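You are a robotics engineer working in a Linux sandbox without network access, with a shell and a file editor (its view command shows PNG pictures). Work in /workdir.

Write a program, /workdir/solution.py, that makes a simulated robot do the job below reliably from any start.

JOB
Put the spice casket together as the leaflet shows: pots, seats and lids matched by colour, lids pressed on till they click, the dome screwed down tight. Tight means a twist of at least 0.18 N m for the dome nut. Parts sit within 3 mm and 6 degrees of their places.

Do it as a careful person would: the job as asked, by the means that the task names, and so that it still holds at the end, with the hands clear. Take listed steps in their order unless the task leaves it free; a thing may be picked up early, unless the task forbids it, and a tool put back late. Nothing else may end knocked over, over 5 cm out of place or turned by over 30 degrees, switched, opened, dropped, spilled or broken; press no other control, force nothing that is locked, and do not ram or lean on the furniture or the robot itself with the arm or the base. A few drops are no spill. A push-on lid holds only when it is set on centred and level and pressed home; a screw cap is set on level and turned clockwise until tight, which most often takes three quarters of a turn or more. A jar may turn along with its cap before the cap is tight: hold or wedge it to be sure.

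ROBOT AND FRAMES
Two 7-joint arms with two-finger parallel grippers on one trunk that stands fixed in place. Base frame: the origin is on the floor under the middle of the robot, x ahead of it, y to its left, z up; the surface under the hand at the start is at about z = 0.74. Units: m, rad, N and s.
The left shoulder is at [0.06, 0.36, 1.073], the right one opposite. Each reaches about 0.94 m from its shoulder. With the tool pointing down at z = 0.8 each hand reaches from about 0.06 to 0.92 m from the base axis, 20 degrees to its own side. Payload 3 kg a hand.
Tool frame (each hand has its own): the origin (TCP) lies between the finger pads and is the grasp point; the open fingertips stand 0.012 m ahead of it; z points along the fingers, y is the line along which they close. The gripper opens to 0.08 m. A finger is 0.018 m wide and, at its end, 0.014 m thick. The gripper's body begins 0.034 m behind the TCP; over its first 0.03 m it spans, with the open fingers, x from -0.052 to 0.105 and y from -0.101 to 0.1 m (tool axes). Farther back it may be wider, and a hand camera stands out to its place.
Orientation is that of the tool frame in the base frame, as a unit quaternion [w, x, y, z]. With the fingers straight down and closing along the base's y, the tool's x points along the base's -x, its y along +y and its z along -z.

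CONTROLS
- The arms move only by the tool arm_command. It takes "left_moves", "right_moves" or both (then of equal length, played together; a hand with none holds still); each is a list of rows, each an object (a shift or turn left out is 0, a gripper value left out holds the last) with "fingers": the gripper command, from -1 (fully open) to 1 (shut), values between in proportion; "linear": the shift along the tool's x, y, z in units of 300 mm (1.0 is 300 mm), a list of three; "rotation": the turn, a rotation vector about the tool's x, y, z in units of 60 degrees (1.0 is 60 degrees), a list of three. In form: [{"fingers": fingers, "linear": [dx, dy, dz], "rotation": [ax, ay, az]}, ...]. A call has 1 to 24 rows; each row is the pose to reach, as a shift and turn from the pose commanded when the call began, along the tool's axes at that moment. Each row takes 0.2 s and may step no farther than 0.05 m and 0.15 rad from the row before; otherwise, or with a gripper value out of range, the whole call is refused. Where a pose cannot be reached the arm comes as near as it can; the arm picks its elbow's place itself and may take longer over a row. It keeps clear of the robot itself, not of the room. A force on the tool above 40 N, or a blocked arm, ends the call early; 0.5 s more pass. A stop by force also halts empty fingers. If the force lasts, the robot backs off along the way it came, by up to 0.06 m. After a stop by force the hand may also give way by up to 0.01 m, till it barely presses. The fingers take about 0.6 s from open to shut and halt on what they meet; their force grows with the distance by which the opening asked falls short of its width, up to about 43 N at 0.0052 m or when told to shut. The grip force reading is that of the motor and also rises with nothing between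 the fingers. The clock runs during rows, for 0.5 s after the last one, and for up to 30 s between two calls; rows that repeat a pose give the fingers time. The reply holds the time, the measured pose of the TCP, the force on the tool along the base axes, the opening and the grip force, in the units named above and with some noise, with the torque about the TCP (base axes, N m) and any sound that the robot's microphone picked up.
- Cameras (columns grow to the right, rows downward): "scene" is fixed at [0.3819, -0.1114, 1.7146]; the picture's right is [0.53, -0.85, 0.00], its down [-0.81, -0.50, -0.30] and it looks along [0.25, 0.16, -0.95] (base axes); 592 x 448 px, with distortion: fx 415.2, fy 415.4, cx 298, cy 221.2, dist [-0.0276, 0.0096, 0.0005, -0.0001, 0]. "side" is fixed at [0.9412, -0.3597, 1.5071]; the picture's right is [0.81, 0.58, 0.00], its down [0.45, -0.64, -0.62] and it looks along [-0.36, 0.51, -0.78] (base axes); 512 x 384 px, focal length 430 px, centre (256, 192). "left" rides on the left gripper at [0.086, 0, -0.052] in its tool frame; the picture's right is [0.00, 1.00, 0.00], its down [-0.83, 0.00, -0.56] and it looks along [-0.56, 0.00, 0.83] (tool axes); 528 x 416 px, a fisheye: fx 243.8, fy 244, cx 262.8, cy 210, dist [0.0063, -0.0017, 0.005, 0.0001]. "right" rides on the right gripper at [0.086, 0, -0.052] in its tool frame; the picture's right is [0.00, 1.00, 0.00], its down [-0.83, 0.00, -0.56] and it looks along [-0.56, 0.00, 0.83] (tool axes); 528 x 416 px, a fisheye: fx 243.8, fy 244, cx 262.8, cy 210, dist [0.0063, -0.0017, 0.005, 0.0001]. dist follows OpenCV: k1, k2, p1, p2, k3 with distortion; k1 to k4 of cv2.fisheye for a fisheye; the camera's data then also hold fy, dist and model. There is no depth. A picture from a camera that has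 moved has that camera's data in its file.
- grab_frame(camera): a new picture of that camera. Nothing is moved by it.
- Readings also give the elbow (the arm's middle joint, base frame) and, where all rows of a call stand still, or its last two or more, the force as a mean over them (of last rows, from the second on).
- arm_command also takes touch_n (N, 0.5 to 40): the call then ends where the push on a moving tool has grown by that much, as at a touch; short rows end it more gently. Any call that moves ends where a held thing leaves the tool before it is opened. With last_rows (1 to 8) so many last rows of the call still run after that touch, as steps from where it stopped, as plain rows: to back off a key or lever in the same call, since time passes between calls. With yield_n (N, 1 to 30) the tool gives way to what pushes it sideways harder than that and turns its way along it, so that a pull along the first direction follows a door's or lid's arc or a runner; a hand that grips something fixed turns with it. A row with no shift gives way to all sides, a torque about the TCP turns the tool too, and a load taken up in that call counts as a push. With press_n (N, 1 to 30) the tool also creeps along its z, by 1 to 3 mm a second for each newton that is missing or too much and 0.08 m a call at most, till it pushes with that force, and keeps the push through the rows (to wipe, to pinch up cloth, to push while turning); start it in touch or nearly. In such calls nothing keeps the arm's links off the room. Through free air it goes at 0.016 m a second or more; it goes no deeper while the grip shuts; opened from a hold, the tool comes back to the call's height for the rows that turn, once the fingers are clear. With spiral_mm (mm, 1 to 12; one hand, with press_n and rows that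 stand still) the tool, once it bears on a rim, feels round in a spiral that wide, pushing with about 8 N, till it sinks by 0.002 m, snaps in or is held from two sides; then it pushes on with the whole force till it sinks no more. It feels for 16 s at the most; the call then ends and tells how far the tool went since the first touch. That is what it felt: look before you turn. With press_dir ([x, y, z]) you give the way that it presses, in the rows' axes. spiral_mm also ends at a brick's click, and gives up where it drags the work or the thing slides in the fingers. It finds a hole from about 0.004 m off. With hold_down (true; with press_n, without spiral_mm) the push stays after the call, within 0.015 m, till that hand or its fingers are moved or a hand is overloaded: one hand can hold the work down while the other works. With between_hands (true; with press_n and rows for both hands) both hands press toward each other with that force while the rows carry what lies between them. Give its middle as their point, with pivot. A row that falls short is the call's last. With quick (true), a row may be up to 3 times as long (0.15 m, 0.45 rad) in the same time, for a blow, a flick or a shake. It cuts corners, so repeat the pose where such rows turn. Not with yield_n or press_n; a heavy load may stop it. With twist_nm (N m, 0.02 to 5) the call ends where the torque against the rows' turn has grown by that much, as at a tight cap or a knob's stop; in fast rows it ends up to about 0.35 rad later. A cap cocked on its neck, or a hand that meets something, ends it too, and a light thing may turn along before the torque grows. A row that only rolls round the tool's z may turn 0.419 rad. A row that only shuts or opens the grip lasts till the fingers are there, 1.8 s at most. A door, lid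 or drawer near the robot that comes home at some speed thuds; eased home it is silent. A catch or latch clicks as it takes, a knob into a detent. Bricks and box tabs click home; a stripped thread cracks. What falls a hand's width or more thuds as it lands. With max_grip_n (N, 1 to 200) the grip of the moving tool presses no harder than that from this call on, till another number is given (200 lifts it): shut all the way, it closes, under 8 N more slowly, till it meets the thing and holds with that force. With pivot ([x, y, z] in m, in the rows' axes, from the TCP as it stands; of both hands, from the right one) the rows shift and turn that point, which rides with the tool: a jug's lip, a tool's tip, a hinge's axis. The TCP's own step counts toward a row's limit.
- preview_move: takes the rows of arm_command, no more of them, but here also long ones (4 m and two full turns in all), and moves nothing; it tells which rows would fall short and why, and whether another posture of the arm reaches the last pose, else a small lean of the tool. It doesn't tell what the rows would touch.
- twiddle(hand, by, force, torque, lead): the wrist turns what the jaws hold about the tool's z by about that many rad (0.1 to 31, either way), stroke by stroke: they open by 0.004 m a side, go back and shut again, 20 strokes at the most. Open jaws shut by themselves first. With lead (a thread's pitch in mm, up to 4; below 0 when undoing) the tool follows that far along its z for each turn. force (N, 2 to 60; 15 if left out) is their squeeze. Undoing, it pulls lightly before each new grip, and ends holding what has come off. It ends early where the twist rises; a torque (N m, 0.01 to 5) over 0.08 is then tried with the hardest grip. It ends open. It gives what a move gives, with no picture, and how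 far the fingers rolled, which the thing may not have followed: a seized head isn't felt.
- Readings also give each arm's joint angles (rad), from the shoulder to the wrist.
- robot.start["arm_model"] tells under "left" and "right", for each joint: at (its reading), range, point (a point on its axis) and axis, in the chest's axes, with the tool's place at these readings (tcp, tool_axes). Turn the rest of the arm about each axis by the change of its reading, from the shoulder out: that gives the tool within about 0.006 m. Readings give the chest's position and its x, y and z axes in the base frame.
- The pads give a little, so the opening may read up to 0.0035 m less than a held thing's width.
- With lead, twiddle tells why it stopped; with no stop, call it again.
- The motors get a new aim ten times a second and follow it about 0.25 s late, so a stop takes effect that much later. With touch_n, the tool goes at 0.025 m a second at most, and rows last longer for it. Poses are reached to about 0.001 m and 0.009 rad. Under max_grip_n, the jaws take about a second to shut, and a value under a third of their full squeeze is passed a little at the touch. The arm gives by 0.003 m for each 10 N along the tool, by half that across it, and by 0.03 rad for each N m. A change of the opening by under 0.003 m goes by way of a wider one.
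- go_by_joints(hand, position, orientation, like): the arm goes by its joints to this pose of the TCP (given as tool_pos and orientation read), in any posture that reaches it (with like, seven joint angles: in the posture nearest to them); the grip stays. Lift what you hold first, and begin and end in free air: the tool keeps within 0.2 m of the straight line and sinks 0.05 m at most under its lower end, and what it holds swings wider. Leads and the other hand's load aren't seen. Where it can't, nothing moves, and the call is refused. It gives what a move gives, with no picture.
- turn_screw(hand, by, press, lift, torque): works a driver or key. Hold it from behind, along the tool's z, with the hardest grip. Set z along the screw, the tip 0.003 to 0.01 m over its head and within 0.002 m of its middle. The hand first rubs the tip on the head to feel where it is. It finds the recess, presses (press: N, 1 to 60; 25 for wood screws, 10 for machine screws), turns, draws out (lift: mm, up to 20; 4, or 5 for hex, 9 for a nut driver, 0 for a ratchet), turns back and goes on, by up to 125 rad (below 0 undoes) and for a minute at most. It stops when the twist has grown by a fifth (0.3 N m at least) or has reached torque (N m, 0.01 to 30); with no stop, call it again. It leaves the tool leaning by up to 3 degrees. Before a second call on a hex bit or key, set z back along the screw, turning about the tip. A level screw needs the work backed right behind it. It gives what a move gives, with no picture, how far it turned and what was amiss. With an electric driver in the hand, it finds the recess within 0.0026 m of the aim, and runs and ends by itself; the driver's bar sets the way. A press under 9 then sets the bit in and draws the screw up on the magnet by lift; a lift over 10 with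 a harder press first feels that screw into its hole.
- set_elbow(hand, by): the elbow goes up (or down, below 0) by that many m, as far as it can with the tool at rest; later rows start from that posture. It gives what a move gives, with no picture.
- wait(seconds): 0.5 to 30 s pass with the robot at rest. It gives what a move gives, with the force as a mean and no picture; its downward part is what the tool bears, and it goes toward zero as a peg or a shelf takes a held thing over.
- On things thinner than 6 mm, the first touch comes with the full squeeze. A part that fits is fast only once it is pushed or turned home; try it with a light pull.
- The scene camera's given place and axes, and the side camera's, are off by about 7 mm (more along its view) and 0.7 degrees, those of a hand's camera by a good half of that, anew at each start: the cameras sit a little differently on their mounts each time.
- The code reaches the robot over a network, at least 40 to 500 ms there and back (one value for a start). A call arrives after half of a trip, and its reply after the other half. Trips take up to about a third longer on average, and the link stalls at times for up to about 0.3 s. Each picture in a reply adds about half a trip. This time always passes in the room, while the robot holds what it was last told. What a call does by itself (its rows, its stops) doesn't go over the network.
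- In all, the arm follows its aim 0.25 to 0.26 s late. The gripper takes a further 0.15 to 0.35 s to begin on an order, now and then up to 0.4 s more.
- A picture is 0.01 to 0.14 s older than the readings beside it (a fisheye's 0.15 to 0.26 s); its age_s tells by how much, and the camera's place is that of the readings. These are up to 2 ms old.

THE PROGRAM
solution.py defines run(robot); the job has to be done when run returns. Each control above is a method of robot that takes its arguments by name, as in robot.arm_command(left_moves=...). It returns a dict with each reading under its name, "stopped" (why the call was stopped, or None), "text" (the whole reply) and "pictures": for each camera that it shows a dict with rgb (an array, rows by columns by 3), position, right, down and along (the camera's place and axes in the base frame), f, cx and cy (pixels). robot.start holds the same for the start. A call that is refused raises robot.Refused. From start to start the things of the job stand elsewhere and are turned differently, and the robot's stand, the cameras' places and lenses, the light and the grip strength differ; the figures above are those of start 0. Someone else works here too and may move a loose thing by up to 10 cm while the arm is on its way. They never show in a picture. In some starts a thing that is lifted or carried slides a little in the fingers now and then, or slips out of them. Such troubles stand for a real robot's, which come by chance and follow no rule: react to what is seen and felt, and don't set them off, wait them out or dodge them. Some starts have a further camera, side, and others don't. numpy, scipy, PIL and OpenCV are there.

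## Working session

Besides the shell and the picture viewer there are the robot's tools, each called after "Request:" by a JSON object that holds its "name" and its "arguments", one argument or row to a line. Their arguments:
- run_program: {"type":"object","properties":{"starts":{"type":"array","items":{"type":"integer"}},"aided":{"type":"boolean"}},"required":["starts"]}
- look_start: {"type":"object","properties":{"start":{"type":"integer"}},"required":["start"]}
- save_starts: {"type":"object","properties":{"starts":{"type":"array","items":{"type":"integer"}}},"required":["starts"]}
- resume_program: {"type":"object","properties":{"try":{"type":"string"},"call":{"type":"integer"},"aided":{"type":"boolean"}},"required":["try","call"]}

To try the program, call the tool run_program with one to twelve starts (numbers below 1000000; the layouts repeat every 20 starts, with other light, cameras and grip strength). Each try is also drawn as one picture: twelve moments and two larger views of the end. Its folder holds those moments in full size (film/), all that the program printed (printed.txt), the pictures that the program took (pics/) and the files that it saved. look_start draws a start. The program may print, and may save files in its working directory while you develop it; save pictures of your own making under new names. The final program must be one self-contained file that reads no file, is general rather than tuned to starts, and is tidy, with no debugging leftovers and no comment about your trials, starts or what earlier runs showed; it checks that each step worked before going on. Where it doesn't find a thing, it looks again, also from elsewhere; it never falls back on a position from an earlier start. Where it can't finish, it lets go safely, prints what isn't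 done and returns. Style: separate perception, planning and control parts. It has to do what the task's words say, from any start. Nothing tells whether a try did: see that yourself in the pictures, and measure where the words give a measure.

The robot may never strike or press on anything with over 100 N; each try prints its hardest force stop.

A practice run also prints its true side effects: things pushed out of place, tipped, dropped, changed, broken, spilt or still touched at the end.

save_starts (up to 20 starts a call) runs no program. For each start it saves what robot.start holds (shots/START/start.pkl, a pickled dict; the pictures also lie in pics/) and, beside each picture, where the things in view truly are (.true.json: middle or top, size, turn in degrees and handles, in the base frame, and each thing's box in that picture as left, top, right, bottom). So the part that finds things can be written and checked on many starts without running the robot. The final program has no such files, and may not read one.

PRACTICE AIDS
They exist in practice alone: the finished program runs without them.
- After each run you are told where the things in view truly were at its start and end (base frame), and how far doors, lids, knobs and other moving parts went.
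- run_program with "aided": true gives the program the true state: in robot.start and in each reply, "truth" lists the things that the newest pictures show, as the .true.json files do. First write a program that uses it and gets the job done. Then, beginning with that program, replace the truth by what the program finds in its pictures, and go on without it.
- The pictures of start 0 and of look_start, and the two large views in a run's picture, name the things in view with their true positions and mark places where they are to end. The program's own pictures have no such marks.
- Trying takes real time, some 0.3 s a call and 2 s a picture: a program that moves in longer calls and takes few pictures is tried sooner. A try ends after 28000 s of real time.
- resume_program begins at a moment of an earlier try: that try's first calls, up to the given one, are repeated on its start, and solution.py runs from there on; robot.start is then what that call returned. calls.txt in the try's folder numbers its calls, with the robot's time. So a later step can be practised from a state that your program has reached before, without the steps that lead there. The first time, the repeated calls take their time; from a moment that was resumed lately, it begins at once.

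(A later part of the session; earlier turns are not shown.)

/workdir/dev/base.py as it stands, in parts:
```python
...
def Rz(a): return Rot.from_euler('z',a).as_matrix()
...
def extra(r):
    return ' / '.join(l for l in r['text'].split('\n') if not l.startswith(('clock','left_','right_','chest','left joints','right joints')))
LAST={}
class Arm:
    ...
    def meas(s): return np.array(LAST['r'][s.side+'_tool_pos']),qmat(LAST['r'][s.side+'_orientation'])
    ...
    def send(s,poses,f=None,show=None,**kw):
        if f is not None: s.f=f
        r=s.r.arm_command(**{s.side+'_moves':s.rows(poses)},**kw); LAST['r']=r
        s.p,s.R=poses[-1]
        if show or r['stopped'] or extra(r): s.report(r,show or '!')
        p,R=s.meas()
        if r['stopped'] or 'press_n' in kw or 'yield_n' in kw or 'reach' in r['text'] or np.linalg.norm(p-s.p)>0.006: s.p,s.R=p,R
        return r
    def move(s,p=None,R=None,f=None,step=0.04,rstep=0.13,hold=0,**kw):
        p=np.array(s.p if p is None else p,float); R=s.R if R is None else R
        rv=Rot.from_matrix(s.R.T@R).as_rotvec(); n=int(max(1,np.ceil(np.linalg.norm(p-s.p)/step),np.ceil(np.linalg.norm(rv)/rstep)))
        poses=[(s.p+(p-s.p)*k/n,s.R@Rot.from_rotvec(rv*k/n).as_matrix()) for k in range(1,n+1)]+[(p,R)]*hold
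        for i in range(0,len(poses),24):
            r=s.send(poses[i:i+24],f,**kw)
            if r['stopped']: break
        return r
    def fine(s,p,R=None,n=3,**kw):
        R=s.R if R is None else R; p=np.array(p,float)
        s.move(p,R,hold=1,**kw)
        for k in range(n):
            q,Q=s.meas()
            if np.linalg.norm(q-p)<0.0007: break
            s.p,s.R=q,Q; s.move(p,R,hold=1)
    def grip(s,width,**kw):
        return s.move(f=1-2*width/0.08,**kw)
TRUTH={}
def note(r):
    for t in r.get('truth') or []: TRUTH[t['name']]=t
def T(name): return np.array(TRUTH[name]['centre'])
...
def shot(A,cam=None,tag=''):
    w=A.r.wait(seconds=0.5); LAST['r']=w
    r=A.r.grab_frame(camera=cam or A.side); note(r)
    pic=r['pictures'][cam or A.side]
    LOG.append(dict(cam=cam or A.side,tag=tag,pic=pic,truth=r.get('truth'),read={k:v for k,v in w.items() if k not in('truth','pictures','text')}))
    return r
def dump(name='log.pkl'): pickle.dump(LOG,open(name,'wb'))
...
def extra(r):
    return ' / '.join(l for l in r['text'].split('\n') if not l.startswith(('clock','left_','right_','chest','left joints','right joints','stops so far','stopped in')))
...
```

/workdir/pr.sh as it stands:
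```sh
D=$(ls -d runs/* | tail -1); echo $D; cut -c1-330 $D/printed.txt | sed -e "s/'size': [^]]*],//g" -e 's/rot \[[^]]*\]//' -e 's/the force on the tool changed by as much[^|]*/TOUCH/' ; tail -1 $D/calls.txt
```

View /workdir/v/a.png

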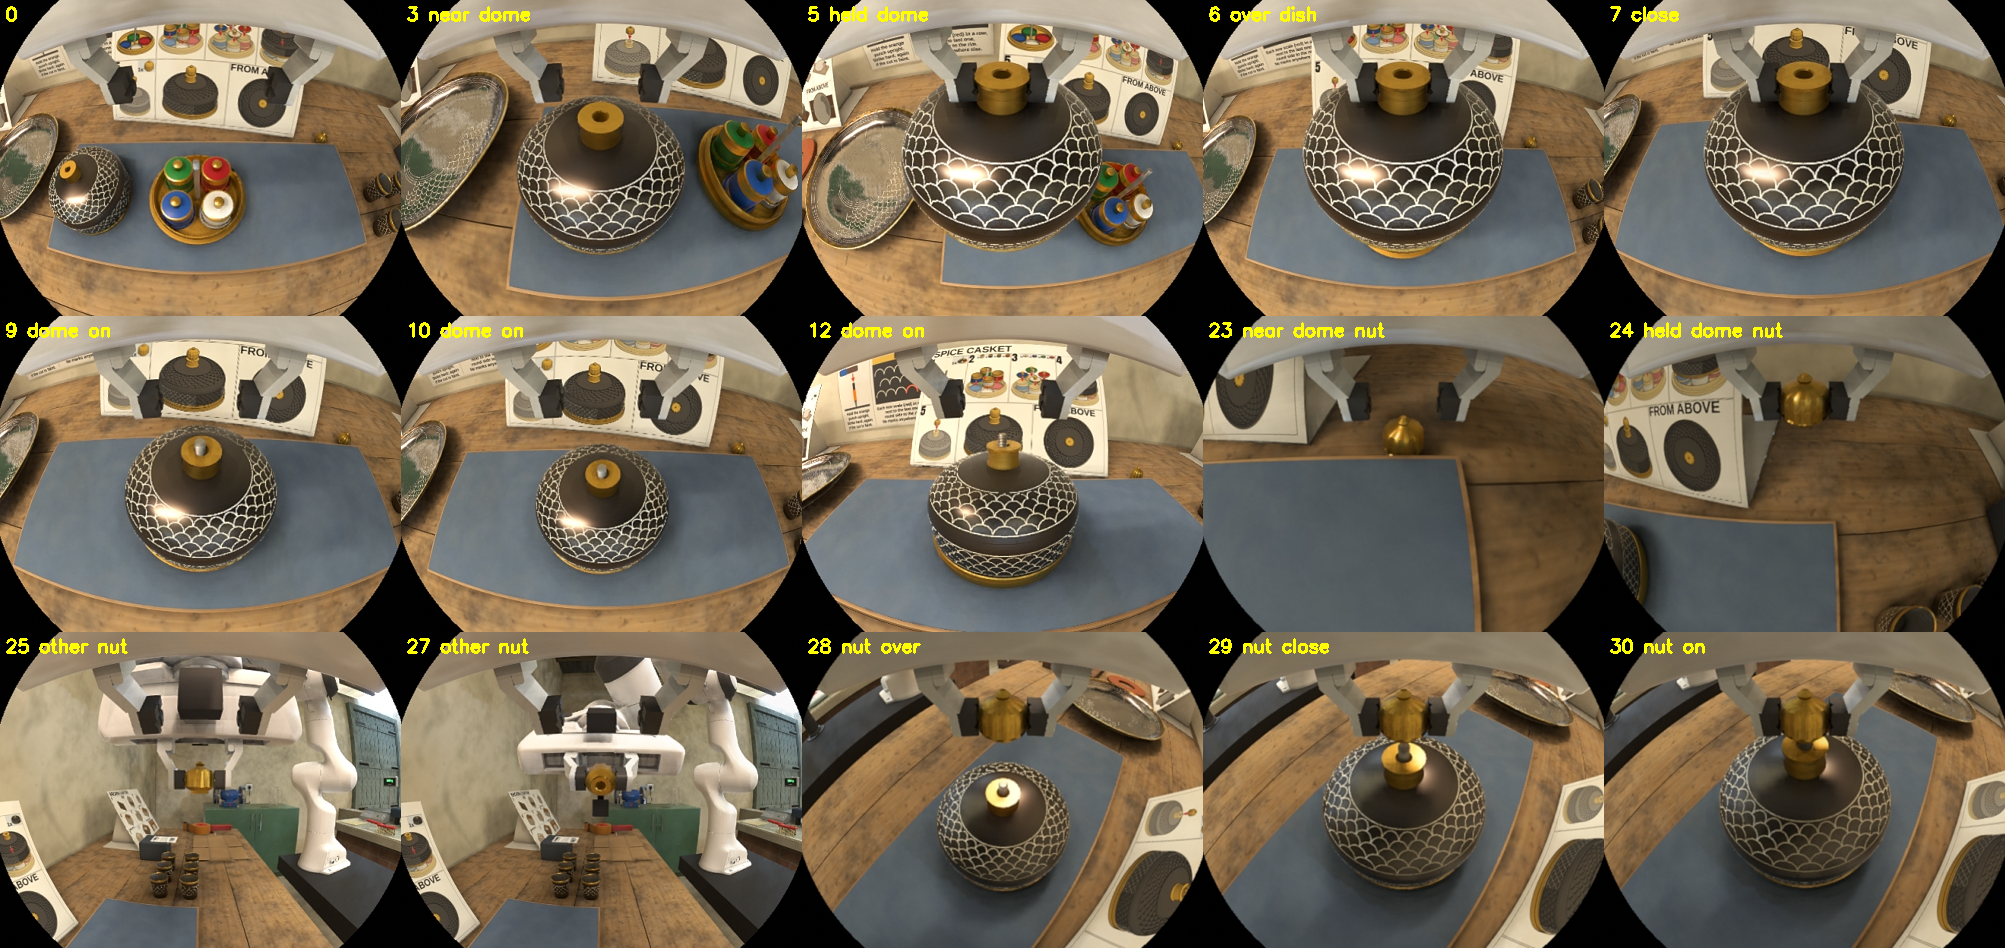

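```bash
cd /workdir; cat > dev/e7.py <<'E'
def run(robot):
    note(robot.start); LAST['r']=robot.wait(seconds=0.5)
    R=Arm(robot,'right',1.)
    total=0
    def rep(r):
        note(r); print('turn %.2f'%total,'p',r['right_tool_pos'],'F',r['right_force'],'T',r['right_ft_torque'],'w',r['right_width'],r['right_grasp_force'],'q7',r['right_joint angles'][6],TRUTH['dome nut']['yaw'],TRUTH['dome nut']['centre'],TRUTH['casket dish']['yaw'],TRUTH['engraved dome']['yaw'],r['stopped'] and r['stopped'][:120],extra(r))
    import builtins
    for stroke in range(8):
        while LAST['r']['right_joint angles'][6]<1.3:
            R0=R.meas()[1]
            r=R.send([(R.p,R.R@Rz(0.1*k)) for k in range(1,7)],press_n=5,twist_nm=0.15,max_grip_n=200)
            M=R0.T@R.meas()[1]; total+=np.arctan2(M[1,0],M[0,0]); rep(r)
            if r['stopped']: break
        if r['stopped']: break
        R.grip(0.04); p,Q=R.meas(); R.p,R.R=p,Q
        R.send([(R.p,R.R@Rz(-0.4*k)) for k in range(1,11)]); R.fine(p); r=R.move(f=1,hold=1); rep(r)
    for k in range(40):
        R0=R.meas()[1]
        r=R.send([(R.p,R.R@Rz(0.03))]*3,show=None)
        M=R0.T@R.meas()[1]; total+=np.arctan2(M[1,0],M[0,0]); rep(r)
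        if 'heard' in r['text']: break
    R.grip(0.05); R.move(R.p+Z*0.05); shot(R)
    dump()
E
sed -i "s/if show or r\['stopped'\] or extra(r): s.report/if show or (QUIET==0 and (r['stopped'] or extra(r))): s.report/" dev/base.py; echo "QUIET=0" >> dev/base.py
cat dev/base.py dev/e7.py > solution.py; echo QUIET=1 >> solution.py
```

```text
(no output)
```

Request:
{"name": "resume_program", "arguments": {
  "try": "runs/007_start13",
  "call": 415,
  "aided": true
}}

```text
start 13: the program ran to its end; ended at 692 s after 144 calls; force stops 0; side effects: none; picture: runs/008_start13/film.png
truly, at the start (base frame, m): casket dish middle [0.62, 0.155, 0.807], turned -90.0 degrees; red spice pot middle [0.7, 0.02, 0.771], turned -90.0 degrees; green spice pot middle [0.507, -0.16, 0.771], turned 19.0 degrees; blue spice pot middle [0.474, -0.04, 0.759], turned -58.0 degrees; white spice pot middle [0.7, -0.056, 0.771], turned -90.0 degrees; engraved dome middle [0.62, 0.342, 0.796], turned -90.0 degrees; red pot lid middle [0.54, -0.056, 0.763], turned -90.0 degrees; green pot lid middle [0.62, 0.02, 0.763], turned -90.0 degrees; blue pot lid middle [0.654, -0.155, 0.763], turned -40.0 degrees; white pot lid middle [0.62, -0.056, 0.763], turned -90.0 degrees; dome nut middle [0.754, -0.133, 0.755], turned -95.0 degrees; tumbler middle [0.606, -0.313, 0.769], turned -90.0 degrees; tumbler middle [0.606, -0.394, 0.769], turned -90.0 degrees; shipping label middle [0.643, -0.52, 0.815], turned -90.0 degrees; tumbler middle [0.525, -0.313, 0.769], turned -90.0 degrees; tumbler middle [0.525, -0.394, 0.769], turned -90.0 degrees
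truly, at the end (base frame, m): casket dish middle [0.623, 0.156, 0.807], turned -90.0 degrees; red spice pot middle [0.652, 0.128, 0.776], turned -136.0 degrees; green spice pot middle [0.652, 0.184, 0.776], turned 47.0 degrees; blue spice pot middle [0.595, 0.184, 0.776], turned 83.0 degrees; white spice pot middle [0.595, 0.127, 0.776], turned 132.0 degrees; engraved dome middle [0.624, 0.155, 0.807], turned -90.0 degrees; red pot lid middle [0.652, 0.128, 0.801], turned -135.0 degrees; green pot lid middle [0.652, 0.184, 0.801], turned -45.0 degrees; blue pot lid middle [0.595, 0.184, 0.801], turned 102.0 degrees; white pot lid middle [0.595, 0.127, 0.801], turned 135.0 degrees; dome nut middle [0.623, 0.156, 0.868], turned -25.0 degrees; blue work board middle [0.621, 0.13, 0.746], turned -90.0 degrees; casket leaflet middle [0.881, 0.139, 0.873], turned -98.0 degrees; unfinished tray middle [0.675, 0.625, 0.761], turned -150.0 degrees; tumbler middle [0.606, -0.232, 0.769], turned -90.0 degrees; tumbler middle [0.525, -0.232, 0.769], turned -90.0 degrees
truly, parts that move: brown carton left bottom flap turns from 90 (shut) to 0 (open) degrees: 0 at the start, 0 to 0 on the way, 0 at the end; brown carton left wall turns from 90 (shut) to 0 (open) degrees: 2 at the start, 2 to 2 on the way, 2 at the end; brown carton front bottom flap turns from 90 (shut) to 0 (open) degrees: 0 at the start, 0 to 0 on the way, 0 at the end; brown carton left top flap turns from 90 (shut) to 0 (open) degrees: 0 at the start, 0 to 0 on the way, 0 at the end
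6227, 0.1573, 0.8689] F [-0.2, -0.6, 0.6] T [-0.02, 0.04, 0.02] w 0.0273 37.4 q7 -1.391 2.0 [0.623, 0.156, 0.868] -90.0 -90.0 None 
turn 31.95 p [0.6227, 0.1573, 0.8689] F [-0.6, 0.3, 0.3] T [-0.03, 0.01, 0.02] w 0.0273 36.7 q7 -1.365 0.0 [0.623, 0.156, 0.868] -90.0 -90.0 None 
turn 31.98 p [0.6227, 0.1573, 0.8689] F [0.3, 0.6, -0.3] T [-0.02, 0.01, -0.01] w 0.0273 36.7 q7 -1.335 -1.0 [0.623, 0.156, 0.868] -90.0 -90.0 None 
turn 32.01 p [0.6227, 0.1573, 0.8689] F [-0.4, -0.7, -0.1] T [-0.02, 0.01, -0.06] w 0.0273 36.9 q7 -1.311 -3.0 [0.623, 0.156, 0.868] -90.0 -90.0 None 
turn 32.04 p [0.6228, 0.1573, 0.8689] F [-0.7, -0.1, 0.7] T [0.02, 0.04, -0.03] w 0.0275 36.9 q7 -1.283 -5.0 [0.623, 0.156, 0.868] -90.0 -90.0 None 
turn 32.07 p [0.6228, 0.1573, 0.8689] F [-0.4, 2.6, 0.2] T [-0.02, 0.02, 0.03] w 0.0275 36.5 q7 -1.257 -6.0 [0.623, 0.156, 0.868] -90.0 -90.0 None 
turn 32.10 p [0.6228, 0.1573, 0.8689] F [-1.3, 1.0, 0.2] T [0.01, -0.02, 0.0] w 0.0275 37.0 q7 -1.225 -8.0 [0.623, 0.156, 0.868] -90.0 -90.0 None 
turn 32.13 p [0.6229, 0.1573, 0.8689] F [-0.5, 2.5, -0.3] T [0.01, -0.03, -0.04] w 0.0275 36.5 q7 -1.196 -10.0 [0.623, 0.156, 0.868] -90.0 -90.0 None 
turn 32.16 p [0.6229, 0.1573, 0.8689] F [0.2, 0.0, -1.0] T [0.01, -0.02, -0.01] w 0.0275 37.2 q7 -1.169 -12.0 [0.623, 0.156, 0.868] -90.0 -90.0 None 
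turn 32.19 p [0.6229, 0.1573, 0.8689] F [-0.3, 0.1, 0.3] T [0.0, 0.01, 0.01] w 0.0275 36.8 q7 -1.14 -13.0 [0.623, 0.156, 0.868] -90.0 -90.0 None 
turn 32.22 p [0.6228, 0.1573, 0.8689] F [2.8, 3.2, 0.1] T [-0.03, 0.02, 0.02] w 0.0275 36.7 q7 -1.115 -15.0 [0.623, 0.156, 0.868] -90.0 -90.0 None 
turn 32.25 p [0.6229, 0.1573, 0.8688] F [0.7, -0.2, 0.1] T [0.0, 0.01, 0.02] w 0.0275 37.5 q7 -1.086 -17.0 [0.623, 0.156, 0.868] -90.0 -90.0 None 
turn 32.27 p [0.6228, 0.1572, 0.8689] F [2.2, 3.7, -0.4] T [0.0, 0.11, 0.0] w 0.0275 36.7 q7 -1.061 -18.0 [0.623, 0.156, 0.868] -90.0 -90.0 None 
turn 32.31 p [0.6229, 0.1572, 0.8688] F [0.1, 1.1, 0.0] T [-0.04, 0.01, -0.01] w 0.0275 37.2 q7 -1.03 -20.0 [0.623, 0.156, 0.868] -90.0 -90.0 None 
turn 32.34 p [0.6228, 0.157, 0.8689] F [2.7, 5.0, 0.2] T [0.0, 0.06, -0.05] w 0.0275 37.7 q7 -1.004 -22.0 [0.623, 0.156, 0.868] -90.0 -90.0 None 
turn 32.37 p [0.6229, 0.157, 0.8688] F [0.9, 0.7, 0.2] T [-0.03, 0.06, -0.02] w 0.0275 36.9 q7 -0.974 -23.0 [0.623, 0.156, 0.868] -90.0 -90.0 None 
turn 32.40 p [0.6229, 0.1568, 0.869] F [0.0, 0.9, -0.6] T [0.01, 0.0, -0.01] w 0.0275 36.8 q7 -0.946 -25.0 [0.623, 0.156, 0.868] -90.0 -90.0 None
```

```bash
cd /workdir; bash pr.sh | cut -c1-230 | head -45
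```

```text
runs/008_start13
turn 0.60 p [0.6219, 0.1542, 0.8755] F [-1.4, -2.0, 4.6] T [-0.05, 0.06, -0.02] w 0.0272 35.8 q7 -0.972 -6.0 [0.622, 0.154, 0.874] -90.0 -90.0 None 
turn 1.20 p [0.6218, 0.1543, 0.8754] F [-1.4, -2.1, 3.9] T [-0.02, 0.0, 0.03] w 0.0272 36.5 q7 -0.407 -41.0 [0.622, 0.154, 0.874] -90.0 -90.0 None 
turn 1.80 p [0.6217, 0.1545, 0.8753] F [-1.5, -0.7, 2.4] T [-0.04, 0.03, -0.01] w 0.0272 35.8 q7 0.168 -75.0 [0.622, 0.155, 0.874] -90.0 -90.0 None 
turn 2.40 p [0.6217, 0.1547, 0.8752] F [-1.2, -1.8, 2.4] T [-0.01, 0.03, 0.01] w 0.0272 36.4 q7 0.737 -110.0 [0.622, 0.155, 0.874] -90.0 -90.0 None 
turn 3.00 p [0.6216, 0.1547, 0.8749] F [-1.5, -2.1, 3.2] T [-0.03, 0.07, 0.0] w 0.0272 35.8 q7 1.311 -144.0 [0.622, 0.155, 0.874] -90.0 -90.0 None 
turn 3.00 p [0.622, 0.1547, 0.8753] F [-0.6, -0.2, 0.0] T [0.0, 0.01, -0.02] w 0.0271 36.4 q7 -2.423 -144.0 [0.622, 0.155, 0.874] -90.0 -90.0 None 
turn 3.60 p [0.622, 0.1547, 0.8752] F [-1.3, -3.6, 5.7] T [-0.04, 0.04, -0.01] w 0.0271 37.0 q7 -1.859 -178.0 [0.622, 0.155, 0.874] -90.0 -90.0 None 
turn 4.20 p [0.622, 0.1547, 0.8751] F [-1.5, -4.8, 4.5] T [-0.06, 0.01, -0.04] w 0.0271 37.4 q7 -1.295 147.0 [0.622, 0.155, 0.874] -90.0 -90.0 None 
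turn 4.80 p [0.6219, 0.1547, 0.875] F [-1.4, -1.5, 3.7] T [-0.06, 0.06, 0.02] w 0.0271 37.1 q7 -0.735 113.0 [0.622, 0.155, 0.873] -90.0 -90.0 None 
turn 5.39 p [0.6219, 0.1548, 0.8749] F [-1.8, -2.4, 5.7] T [-0.05, 0.08, 0.0] w 0.0271 36.7 q7 -0.171 79.0 [0.622, 0.155, 0.873] -90.0 -90.0 None 
turn 6.00 p [0.6219, 0.1551, 0.8748] F [-2.9, -2.0, 5.3] T [-0.06, 0.04, 0.01] w 0.0271 36.7 q7 0.394 44.0 [0.622, 0.155, 0.873] -90.0 -90.0 None 
turn 6.59 p [0.6219, 0.1552, 0.8747] F [-1.9, -2.0, 5.7] T [-0.09, 0.06, 0.06] w 0.0271 36.9 q7 0.963 10.0 [0.622, 0.155, 0.873] -90.0 -90.0 None 
turn 7.19 p [0.6221, 0.1554, 0.8745] F [-1.7, -3.8, 6.8] T [-0.08, 0.09, -0.02] w 0.0271 36.9 q7 1.536 -24.0 [0.622, 0.155, 0.873] -90.0 -90.0 None 
turn 7.19 p [0.6222, 0.1552, 0.8749] F [-0.4, 0.0, -0.1] T [-0.02, 0.01, 0.03] w 0.0272 37.1 q7 -2.201 -24.0 [0.622, 0.155, 0.873] -90.0 -90.0 None 
turn 7.80 p [0.6222, 0.1552, 0.8747] F [-1.1, -2.5, 4.3] T [0.01, 0.03, -0.03] w 0.0272 36.7 q7 -1.628 -58.0 [0.622, 0.155, 0.873] -90.0 -90.0 None 
turn 8.40 p [0.6223, 0.1552, 0.8746] F [-1.8, -1.5, 4.7] T [-0.06, 0.09, -0.01] w 0.0272 37.2 q7 -1.068 -93.0 [0.622, 0.155, 0.873] -90.0 -90.0 None 
turn 8.99 p [0.6221, 0.1553, 0.8746] F [-1.8, -0.8, 4.6] T [-0.04, 0.05, -0.01] w 0.0272 37.3 q7 -0.511 -127.0 [0.622, 0.155, 0.873] -90.0 -90.0 None 
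turn 9.60 p [0.6222, 0.1553, 0.8745] F [-2.6, -2.1, 4.8] T [-0.04, 0.05, -0.02] w 0.0272 36.8 q7 0.054 -161.0 [0.622, 0.155, 0.872] -90.0 -90.0 None 
turn 10.19 p [0.6224, 0.1554, 0.8743] F [-2.7, -1.5, 5.4] T [-0.02, 0.0, 0.03] w 0.0272 37.0 q7 0.618 165.0 [0.622, 0.155, 0.872] -90.0 -90.0 None 
turn 10.79 p [0.6224, 0.1554, 0.8742] F [-1.1, -2.0, 4.7] T [-0.06, 0.1, 0.02] w 0.0272 37.2 q7 1.185 131.0 [0.622, 0.155, 0.872] -90.0 -90.0 None 
turn 11.39 p [0.6224, 0.1554, 0.8741] F [-3.1, -2.7, 4.9] T [-0.08, 0.04, -0.01] w 0.0272 37.4 q7 1.751 97.0 [0.622, 0.155, 0.872] -90.0 -90.0 None 
turn 11.39 p [0.6218, 0.1556, 0.8742] F [0.5, 2.0, 0.1] T [0.0, -0.02, 0.0] w 0.0271 36.9 q7 -1.977 97.0 [0.622, 0.155, 0.872] -90.0 -90.0 None 
turn 11.99 p [0.6221, 0.1558, 0.8741] F [-2.9, -1.3, 5.2] T [-0.06, 0.08, 0.02] w 0.0271 37.2 q7 -1.415 62.0 [0.622, 0.155, 0.872] -90.0 -90.0 None 
turn 12.59 p [0.6224, 0.1559, 0.874] F [1.2, 1.7, 4.2] T [-0.06, 0.17, 0.0] w 0.0271 36.9 q7 -0.855 28.0 [0.622, 0.155, 0.872] -90.0 -90.0 None 
turn 13.19 p [0.6227, 0.156, 0.8736] F [1.4, 1.4, 5.5] T [0.02, 0.08, -0.03] w 0.027 37.0 q7 -0.29 -6.0 [0.622, 0.155, 0.872] -90.0 -90.0 None 
turn 13.79 p [0.623, 0.1557, 0.8735] F [0.8, 2.1, 6.2] T [-0.02, 0.02, 0.0] w 0.027 36.9 q7 0.269 -40.0 [0.622, 0.155, 0.872] -90.0 -90.0 None 
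turn 14.39 p [0.6232, 0.1551, 0.8736] F [-0.1, -0.2, 5.1] T [0.02, -0.07, 0.03] w 0.027 36.6 q7 0.833 -75.0 [0.622, 0.155, 0.872] -90.0 -90.0 None 
turn 14.99 p [0.6229, 0.1547, 0.8734] F [0.3, -0.2, 3.5] T [-0.01, 0.04, 0.0] w 0.027 36.5 q7 1.395 -109.0 [0.622, 0.155, 0.871] -90.0 -90.0 None 
turn 14.99 p [0.623, 0.1555, 0.8729] F [0.4, 2.6, -0.3] T [-0.03, -0.01, -0.01] w 0.027 37.4 q7 -2.339 -109.0 [0.622, 0.155, 0.871] -90.0 -90.0 None 
turn 15.59 p [0.623, 0.155, 0.8728] F [-0.9, -0.7, 3.8] T [-0.03, 0.03, -0.02] w 0.027 37.4 q7 -1.772 -143.0 [0.622, 0.155, 0.871] -90.0 -90.0 None 
turn 16.19 p [0.6228, 0.1544, 0.8726] F [-1.2, -0.7, 4.3] T [-0.03, 0.01, 0.0] w 0.027 37.3 q7 -1.21 -177.0 [0.622, 0.155, 0.871] -90.0 -90.0 None 
turn 16.79 p [0.6224, 0.1544, 0.8724] F [-5.2, -3.6, 6.2] T [0.0, -0.02, -0.02] w 0.027 36.9 q7 -0.649 148.0 [0.622, 0.155, 0.871] -90.0 -90.0 None 
turn 17.39 p [0.622, 0.1548, 0.8722] F [-4.1, -0.3, 3.8] T [-0.15, -0.03, 0.01] w 0.027 37.2 q7 -0.089 114.0 [0.623, 0.155, 0.871] -90.0 -90.0 None 
turn 17.99 p [0.6219, 0.1553, 0.8721] F [-4.9, -0.8, 3.7] T [-0.03, -0.02, -0.01] w 0.027 37.2 q7 0.471 80.0 [0.623, 0.156, 0.871] -90.0 -90.0 None 
turn 18.59 p [0.622, 0.1557, 0.8721] F [-1.6, 1.4, 4.1] T [-0.07, 0.04, 0.0] w 0.027 36.7 q7 1.035 45.0 [0.623, 0.155, 0.871] -90.0 -90.0 None 
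turn 19.20 p [0.6224, 0.156, 0.872] F [-2.4, 1.8, 5.9] T [-0.02, 0.08, -0.01] w 0.027 36.9 q7 1.6 11.0 [0.623, 0.155, 0.871] -90.0 -90.0 None 
turn 19.20 p [0.6226, 0.1553, 0.8724] F [0.2, -1.5, -0.3] T [-0.02, 0.0, 0.01] w 0.027 37.6 q7 -2.128 11.0 [0.623, 0.155, 0.871] -90.0 -90.0 None 
turn 19.80 p [0.6227, 0.1555, 0.8723] F [-0.2, -2.1, 5.1] T [-0.01, 0.01, -0.01] w 0.027 37.2 q7 -1.56 -24.0 [0.623, 0.156, 0.87] -90.0 -90.0 None 
turn 20.40 p [0.6228, 0.1556, 0.8721] F [0.4, -0.5, 3.4] T [-0.08, 0.04, 0.02] w 0.027 36.8 q7 -1.0 -58.0 [0.623, 0.156, 0.87] -90.0 -90.0 None 
turn 21.00 p [0.623, 0.156, 0.8719] F [-0.4, -0.6, 5.6] T [-0.02, -0.04, 0.03] w 0.027 37.1 q7 -0.438 -93.0 [0.623, 0.156, 0.87] -90.0 -90.0 None 
turn 21.60 p [0.6232, 0.1559, 0.8717] F [1.0, -1.2, 4.2] T [-0.02, -0.11, 0.02] w 0.027 37.1 q7 0.12 -127.0 [0.623, 0.156, 0.87] -90.0 -90.0 None 
turn 22.19 p [0.6232, 0.1557, 0.8716] F [1.9, -1.3, 3.4] T [-0.32, -0.02, 0.01] w 0.027 36.8 q7 0.675 -162.0 [0.623, 0.156, 0.87] -90.0 -90.0 None 
turn 22.80 p [0.6231, 0.1556, 0.8714] F [1.7, -2.7, 5.8] T [-0.1, 0.1, -0.03] w 0.027 37.0 q7 1.241 163.0 [0.623, 0.156, 0.87] -90.0 -90.0 None 
turn 23.40 p [0.623, 0.1552, 0.8714] F [-0.3, -3.8, 5.3] T [-0.05, -0.01, -0.02] w 0.027 37.0 q7 1.801 129.0 [0.623, 0.156, 0.87] -90.0 -90.0 None 
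```

```bash
cd /workdir; cat > dev/e8.py <<'E'
def run(robot):
    note(robot.start); LAST['r']=robot.wait(seconds=0.5)
    R=Arm(robot,'right',1.)
    total=0
    def rep(r):
        LAST['r']=r; note(r); print('t',r['clock'],'turn %.2f'%total,'p',r['right_tool_pos'],'F',r['right_force'],'T',r['right_ft_torque'],'w',r['right_width'],r['right_grasp_force'],'q7',r['right_joint angles'][6],TRUTH['dome nut']['yaw'],TRUTH['dome nut']['centre'],TRUTH['casket dish']['yaw'],TRUTH['engraved dome']['yaw'],r['stopped'] and r['stopped'][:120],extra(r))
    r=R.send([(R.p,R.R@Rz(0.3*k)) for k in range(1,9)],press_n=5,twist_nm=0.15,max_grip_n=200); rep(r)
    for k in range(3):
        r=robot.twiddle(hand='right',by=25,force=20,torque=0.22,lead=1.25); rep(r); print({k:v for k,v in r.items() if not k.startswith(('left_','right_','truth','text','chest'))})
        if k>=1 and 'twist' in r['text']: break
    R.p,R.R=R.meas()
    R.f=1-2*0.04/0.08; R.move()
    q7=LAST['r']['right_joint angles'][6]; n=int((q7+2)/0.4)
    if n>0: R.send([(R.p,R.R@Rz(-0.4*k)) for k in range(1,n+1)])
    R.fine(np.r_[T('dome nut')[:2],R.meas()[0][2]]); r=R.move(f=1,hold=1,max_grip_n=200); rep(r)
    for k in range(36):
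        R0=R.meas()[1]
        r=R.send([(R.p,R.R@Rz(0.02 if k<16 else 0.05))]*4,show=None)
        M=R0.T@R.meas()[1]; total+=np.arctan2(M[1,0],M[0,0]); rep(r)
        if 'heard' in r['text']: break
    R.grip(0.05); R.move(R.p+Z*0.05); shot(R)
    dump()
E
cat dev/base.py dev/e8.py > solution.py; echo QUIET=1 >> solution.py
```

```text
(no output)
```

Request:
{"name": "resume_program", "arguments": {
  "try": "runs/007_start13",
  "call": 415,
  "aided": true
}}

```text
start 13: the program ran to its end; ended at 701 s after 49 calls; force stops 0; side effects: none; picture: runs/009_start13/film.png
truly, at the start (base frame, m): casket dish middle [0.62, 0.155, 0.807], turned -90.0 degrees; red spice pot middle [0.7, 0.02, 0.771], turned -90.0 degrees; green spice pot middle [0.507, -0.16, 0.771], turned 19.0 degrees; blue spice pot middle [0.474, -0.04, 0.759], turned -58.0 degrees; white spice pot middle [0.7, -0.056, 0.771], turned -90.0 degrees; engraved dome middle [0.62, 0.342, 0.796], turned -90.0 degrees; red pot lid middle [0.54, -0.056, 0.763], turned -90.0 degrees; green pot lid middle [0.62, 0.02, 0.763], turned -90.0 degrees; blue pot lid middle [0.654, -0.155, 0.763], turned -40.0 degrees; white pot lid middle [0.62, -0.056, 0.763], turned -90.0 degrees; dome nut middle [0.754, -0.133, 0.755], turned -95.0 degrees; tumbler middle [0.606, -0.313, 0.769], turned -90.0 degrees; tumbler middle [0.606, -0.394, 0.769], turned -90.0 degrees; shipping label middle [0.643, -0.52, 0.815], turned -90.0 degrees; tumbler middle [0.525, -0.313, 0.769], turned -90.0 degrees; tumbler middle [0.525, -0.394, 0.769], turned -90.0 degrees
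truly, at the end (base frame, m): casket dish middle [0.622, 0.154, 0.807], turned -93.0 degrees; engraved dome middle [0.623, 0.153, 0.807], turned -92.0 degrees; dome nut middle [0.622, 0.154, 0.867], turned -18.0 degrees; blue work board middle [0.62, 0.13, 0.746], turned -90.0 degrees; casket leaflet middle [0.881, 0.139, 0.873], turned -98.0 degrees; unfinished tray middle [0.675, 0.625, 0.761], turned -150.0 degrees; tumbler middle [0.606, -0.232, 0.769], turned -90.0 degrees; tumbler middle [0.525, -0.232, 0.769], turned -90.0 degrees

t 677.5 turn 0.57 p [0.6219, 0.1538, 0.8678] F [-0.9, -0.1, 0.0] T [-0.01, 0.03, 0.16] w 0.0272 36.8 q7 -1.031 -15.0 [0.622, 0.154, 0.867] -92.0 -92.0 None 
t 678.9 turn 0.62 p [0.622, 0.1538, 0.8678] F [-0.2, 0.4, 0.0] T [-0.02, -0.05, 0.26] w 0.0272 37.3 q7 -0.986 -15.0 [0.622, 0.154, 0.867] -92.0 -92.0 None 
t 680.2 turn 0.66 p [0.622, 0.1537, 0.8678] F [-0.9, -1.6, 1.3] T [-0.02, -0.05, 0.42] w 0.0272 36.6 q7 -0.946 -16.0 [0.622, 0.154, 0.867] -92.0 -92.0 None 
t 681.6 turn 0.71 p [0.6219, 0.1537, 0.8678] F [1.8, 0.0, 0.3] T [0.04, 0.01, 0.26] w 0.0272 36.9 q7 -0.897 -16.0 [0.622, 0.154, 0.867] -92.0 -92.0 None 
t 683.0 turn 0.77 p [0.6219, 0.1539, 0.8678] F [0.0, 0.0, 0.3] T [-0.05, -0.01, 0.3] w 0.0273 36.9 q7 -0.848 -16.0 [0.622, 0.154, 0.867] -92.0 -92.0 None 
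t 684.4 turn 0.81 p [0.6219, 0.1541, 0.8678] F [0.1, 0.3, -0.4] T [0.0, -0.04, 0.22] w 0.0273 36.7 q7 -0.803 -16.0 [0.622, 0.154, 0.867] -92.0 -92.0 None 
t 685.7 turn 0.87 p [0.6219, 0.1538, 0.8678] F [0.7, -0.9, -0.3] T [-0.01, 0.06, 0.14] w 0.0273 36.5 q7 -0.754 -16.0 [0.622, 0.154, 0.867] -92.0 -92.0 None 
t 687.1 turn 0.92 p [0.6219, 0.1537, 0.8678] F [-0.8, -0.7, 0.4] T [-0.01, -0.01, 0.1] w 0.0272 36.8 q7 -0.702 -17.0 [0.622, 0.154, 0.867] -92.0 -92.0 None 
t 688.4 turn 0.97 p [0.6218, 0.1538, 0.8678] F [-0.3, 0.6, 1.0] T [0.04, 0.0, 0.12] w 0.0272 37.2 q7 -0.661 -17.0 [0.622, 0.154, 0.867] -92.0 -92.0 None 
t 689.8 turn 1.01 p [0.6218, 0.1539, 0.8678] F [-0.4, 0.5, -1.0] T [-0.01, 0.05, 0.24] w 0.0272 37.0 q7 -0.62 -17.0 [0.622, 0.154, 0.867] -92.0 -92.0 None 
t 691.2 turn 1.06 p [0.6218, 0.1539, 0.8678] F [0.5, -0.5, 0.5] T [-0.1, -0.07, 0.38] w 0.0272 37.0 q7 -0.578 -17.0 [0.622, 0.154, 0.867] -92.0 -92.0 None 
t 692.5 turn 1.11 p [0.6218, 0.1538, 0.8677] F [-0.1, 0.2, 0.4] T [-0.1, -0.08, 0.32] w 0.0273 37.1 q7 -0.525 -17.0 [0.622, 0.154, 0.867] -92.0 -92.0 None 
t 693.9 turn 1.16 p [0.6218, 0.1539, 0.8677] F [-0.1, 0.5, -0.3] T [-0.07, -0.05, 0.37] w 0.0273 37.0 q7 -0.48 -18.0 [0.622, 0.154, 0.867] -92.0 -92.0 None 
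t 695.3 turn 1.21 p [0.6218, 0.1539, 0.8677] F [0.1, -0.4, -0.5] T [-0.02, -0.05, 0.24] w 0.0274 36.7 q7 -0.433 -18.0 [0.622, 0.154, 0.867] -92.0 -92.0 None 
t 696.7 turn 1.27 p [0.6218, 0.1537, 0.8677] F [-0.6, -0.4, -0.1] T [-0.04, -0.03, 0.28] w 0.0274 36.9 q7 -0.382 -18.0 [0.622, 0.154, 0.867] -93.0 -92.0 None 
t 698.0 turn 1.32 p [0.6217, 0.1537, 0.8677] F [0.3, -0.1, 0.0] T [0.05, -0.02, 0.1] w 0.0273 37.3 q7 -0.337 -18.0 [0.622, 0.154, 0.867] -93.0 -92.0 None
```

```bash
cd /workdir; D=$(ls -d runs/* | tail -1); head -6 $D/printed.txt | cut -c1-700;  tail -n +7 $D/printed.txt | awk '{print $4,$8,$12,$16,$19,$22,$25,$26,$27,$28,$29,$30,$31}'
```

```text
t 484.2 turn 0.00 p [0.6213, 0.1546, 0.875] F [0.0, -1.4, 4.6] T [-0.04, 0.01, -0.04] w 0.0273 35.9 q7 0.738 -110.0 [0.622, 0.154, 0.874] -90.0 -90.0 None 
t 546.8 turn 0.00 p [0.6217, 0.1546, 0.8713] F [-0.3, -0.5, 0.6] T [0.03, -0.02, 0.01] w 0.0424 0.1 q7 1.892 9.0 [0.622, 0.154, 0.871] -90.0 -90.0 None fingers rolled: 16.755 / strokes: 6
{'stopped': None, 'clock': 546.8, 'fingers rolled': 16.755, 'strokes': 6, 'pictures': {}}
t 609.3 turn 0.00 p [0.6219, 0.1542, 0.8677] F [0.0, -0.4, -0.1] T [-0.03, 0.03, 0.01] w 0.0421 0.1 q7 1.77 -164.0 [0.622, 0.154, 0.868] -90.0 -90.0 None fingers rolled: 15.533 / strokes: 6
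{'stopped': None, 'clock': 609.3, 'fingers rolled': 15.533, 'strokes': 6, 'pictures': {}}
t 643.9 turn 0.00 p [0.6217, 0.1542, 0.8674] F [0.0, -0.8, 0.2] T [-0.02, -0.03, -0.01] w 0.0421 0.0 q7 -0.812 -4.0 [0.622, 0.154, 0.867] -91.0 -90.0 the twist at the wrist rose to the torque asked for fingers rolled: 3.211 / strokes: 4 / stopped: the twist at the wrist rose to the torque asked for
at to for', rolled': 4,        
0.00 0.8679] 0.4] 0.0] 36.5 -4.0 0.867] -91.0 -90.0 None   
0.01 0.8679] 0.2] 0.26] 36.8 -5.0 0.867] -91.0 -90.0 None   
0.04 0.8679] -0.1] 0.22] 36.8 -6.0 0.867] -91.0 -91.0 None   
0.06 0.8679] 0.3] 0.23] 37.0 -6.0 0.867] -91.0 -91.0 None   
0.08 0.8679] -0.5] 0.21] 37.4 -7.0 0.867] -91.0 -91.0 None   
0.10 0.8679] -0.5] 0.25] 36.4 -8.0 0.867] -91.0 -91.0 None   
0.12 0.8679] -0.3] 0.25] 37.2 -9.0 0.867] -91.0 -91.0 None   
0.13 0.8679] 0.5] 0.28] 37.2 -10.0 0.867] -91.0 -91.0 None   
0.15 0.8679] 0.5] 0.3] 37.3 -10.0 0.867] -91.0 -91.0 None   
0.17 0.8679] 0.2] 0.38] 37.0 -11.0 0.867] -91.0 -91.0 None   
0.19 0.8679] -0.3] 0.41] 36.8 -12.0 0.867] -91.0 -91.0 None   
0.21 0.8679] -0.2] 0.36] 36.9 -12.0 0.867] -91.0 -91.0 None   
0.23 0.8679] -0.5] 0.34] 37.1 -13.0 0.867] -91.0 -91.0 None   
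0.25 0.8679] 0.7] 0.34] 37.3 -13.0 0.867] -91.0 -91.0 None   
0.28 0.8679] 0.6] 0.34] 36.7 -14.0 0.867] -92.0 -92.0 None   
0.29 0.8679] -0.2] 0.27] 36.7 -14.0 0.867] -92.0 -92.0 None   
0.31 0.8679] 0.2] 0.27] 36.8 -14.0 0.867] -92.0 -92.0 None   
0.36 0.8679] 0.4] 0.19] 37.1 -15.0 0.867] -92.0 -92.0 None   
0.41 0.8679] 0.7] 0.22] 37.0 -15.0 0.867] -92.0 -92.0 None   
0.47 0.8679] 0.9] 0.14] 36.9 -15.0 0.867] -92.0 -92.0 None   
0.52 0.8678] 1.5] 0.07] 37.2 -15.0 0.867] -92.0 -92.0 None   
0.57 0.8678] 0.0] 0.16] 36.8 -15.0 0.867] -92.0 -92.0 None   
0.62 0.8678] 0.0] 0.26] 37.3 -15.0 0.867] -92.0 -92.0 None   
0.66 0.8678] 1.3] 0.42] 36.6 -16.0 0.867] -92.0 -92.0 None   
0.71 0.8678] 0.3] 0.26] 36.9 -16.0 0.867] -92.0 -92.0 None   
0.77 0.8678] 0.3] 0.3] 36.9 -16.0 0.867] -92.0 -92.0 None   
0.81 0.8678] -0.4] 0.22] 36.7 -16.0 0.867] -92.0 -92.0 None   
0.87 0.8678] -0.3] 0.14] 36.5 -16.0 0.867] -92.0 -92.0 None   
0.92 0.8678] 0.4] 0.1] 36.8 -17.0 0.867] -92.0 -92.0 None   
0.97 0.8678] 1.0] 0.12] 37.2 -17.0 0.867] -92.0 -92.0 None   
1.01 0.8678] -1.0] 0.24] 37.0 -17.0 0.867] -92.0 -92.0 None   
1.06 0.8678] 0.5] 0.38] 37.0 -17.0 0.867] -92.0 -92.0 None   
1.11 0.8677] 0.4] 0.32] 37.1 -17.0 0.867] -92.0 -92.0 None   
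1.16 0.8677] -0.3] 0.37] 37.0 -18.0 0.867] -92.0 -92.0 None   
1.21 0.8677] -0.5] 0.24] 36.7 -18.0 0.867] -92.0 -92.0 None   
1.27 0.8677] -0.1] 0.28] 36.9 -18.0 0.867] -93.0 -92.0 None   
1.32 0.8677] 0.0] 0.1] 37.3 -18.0 0.867] -93.0 -92.0 None   
```

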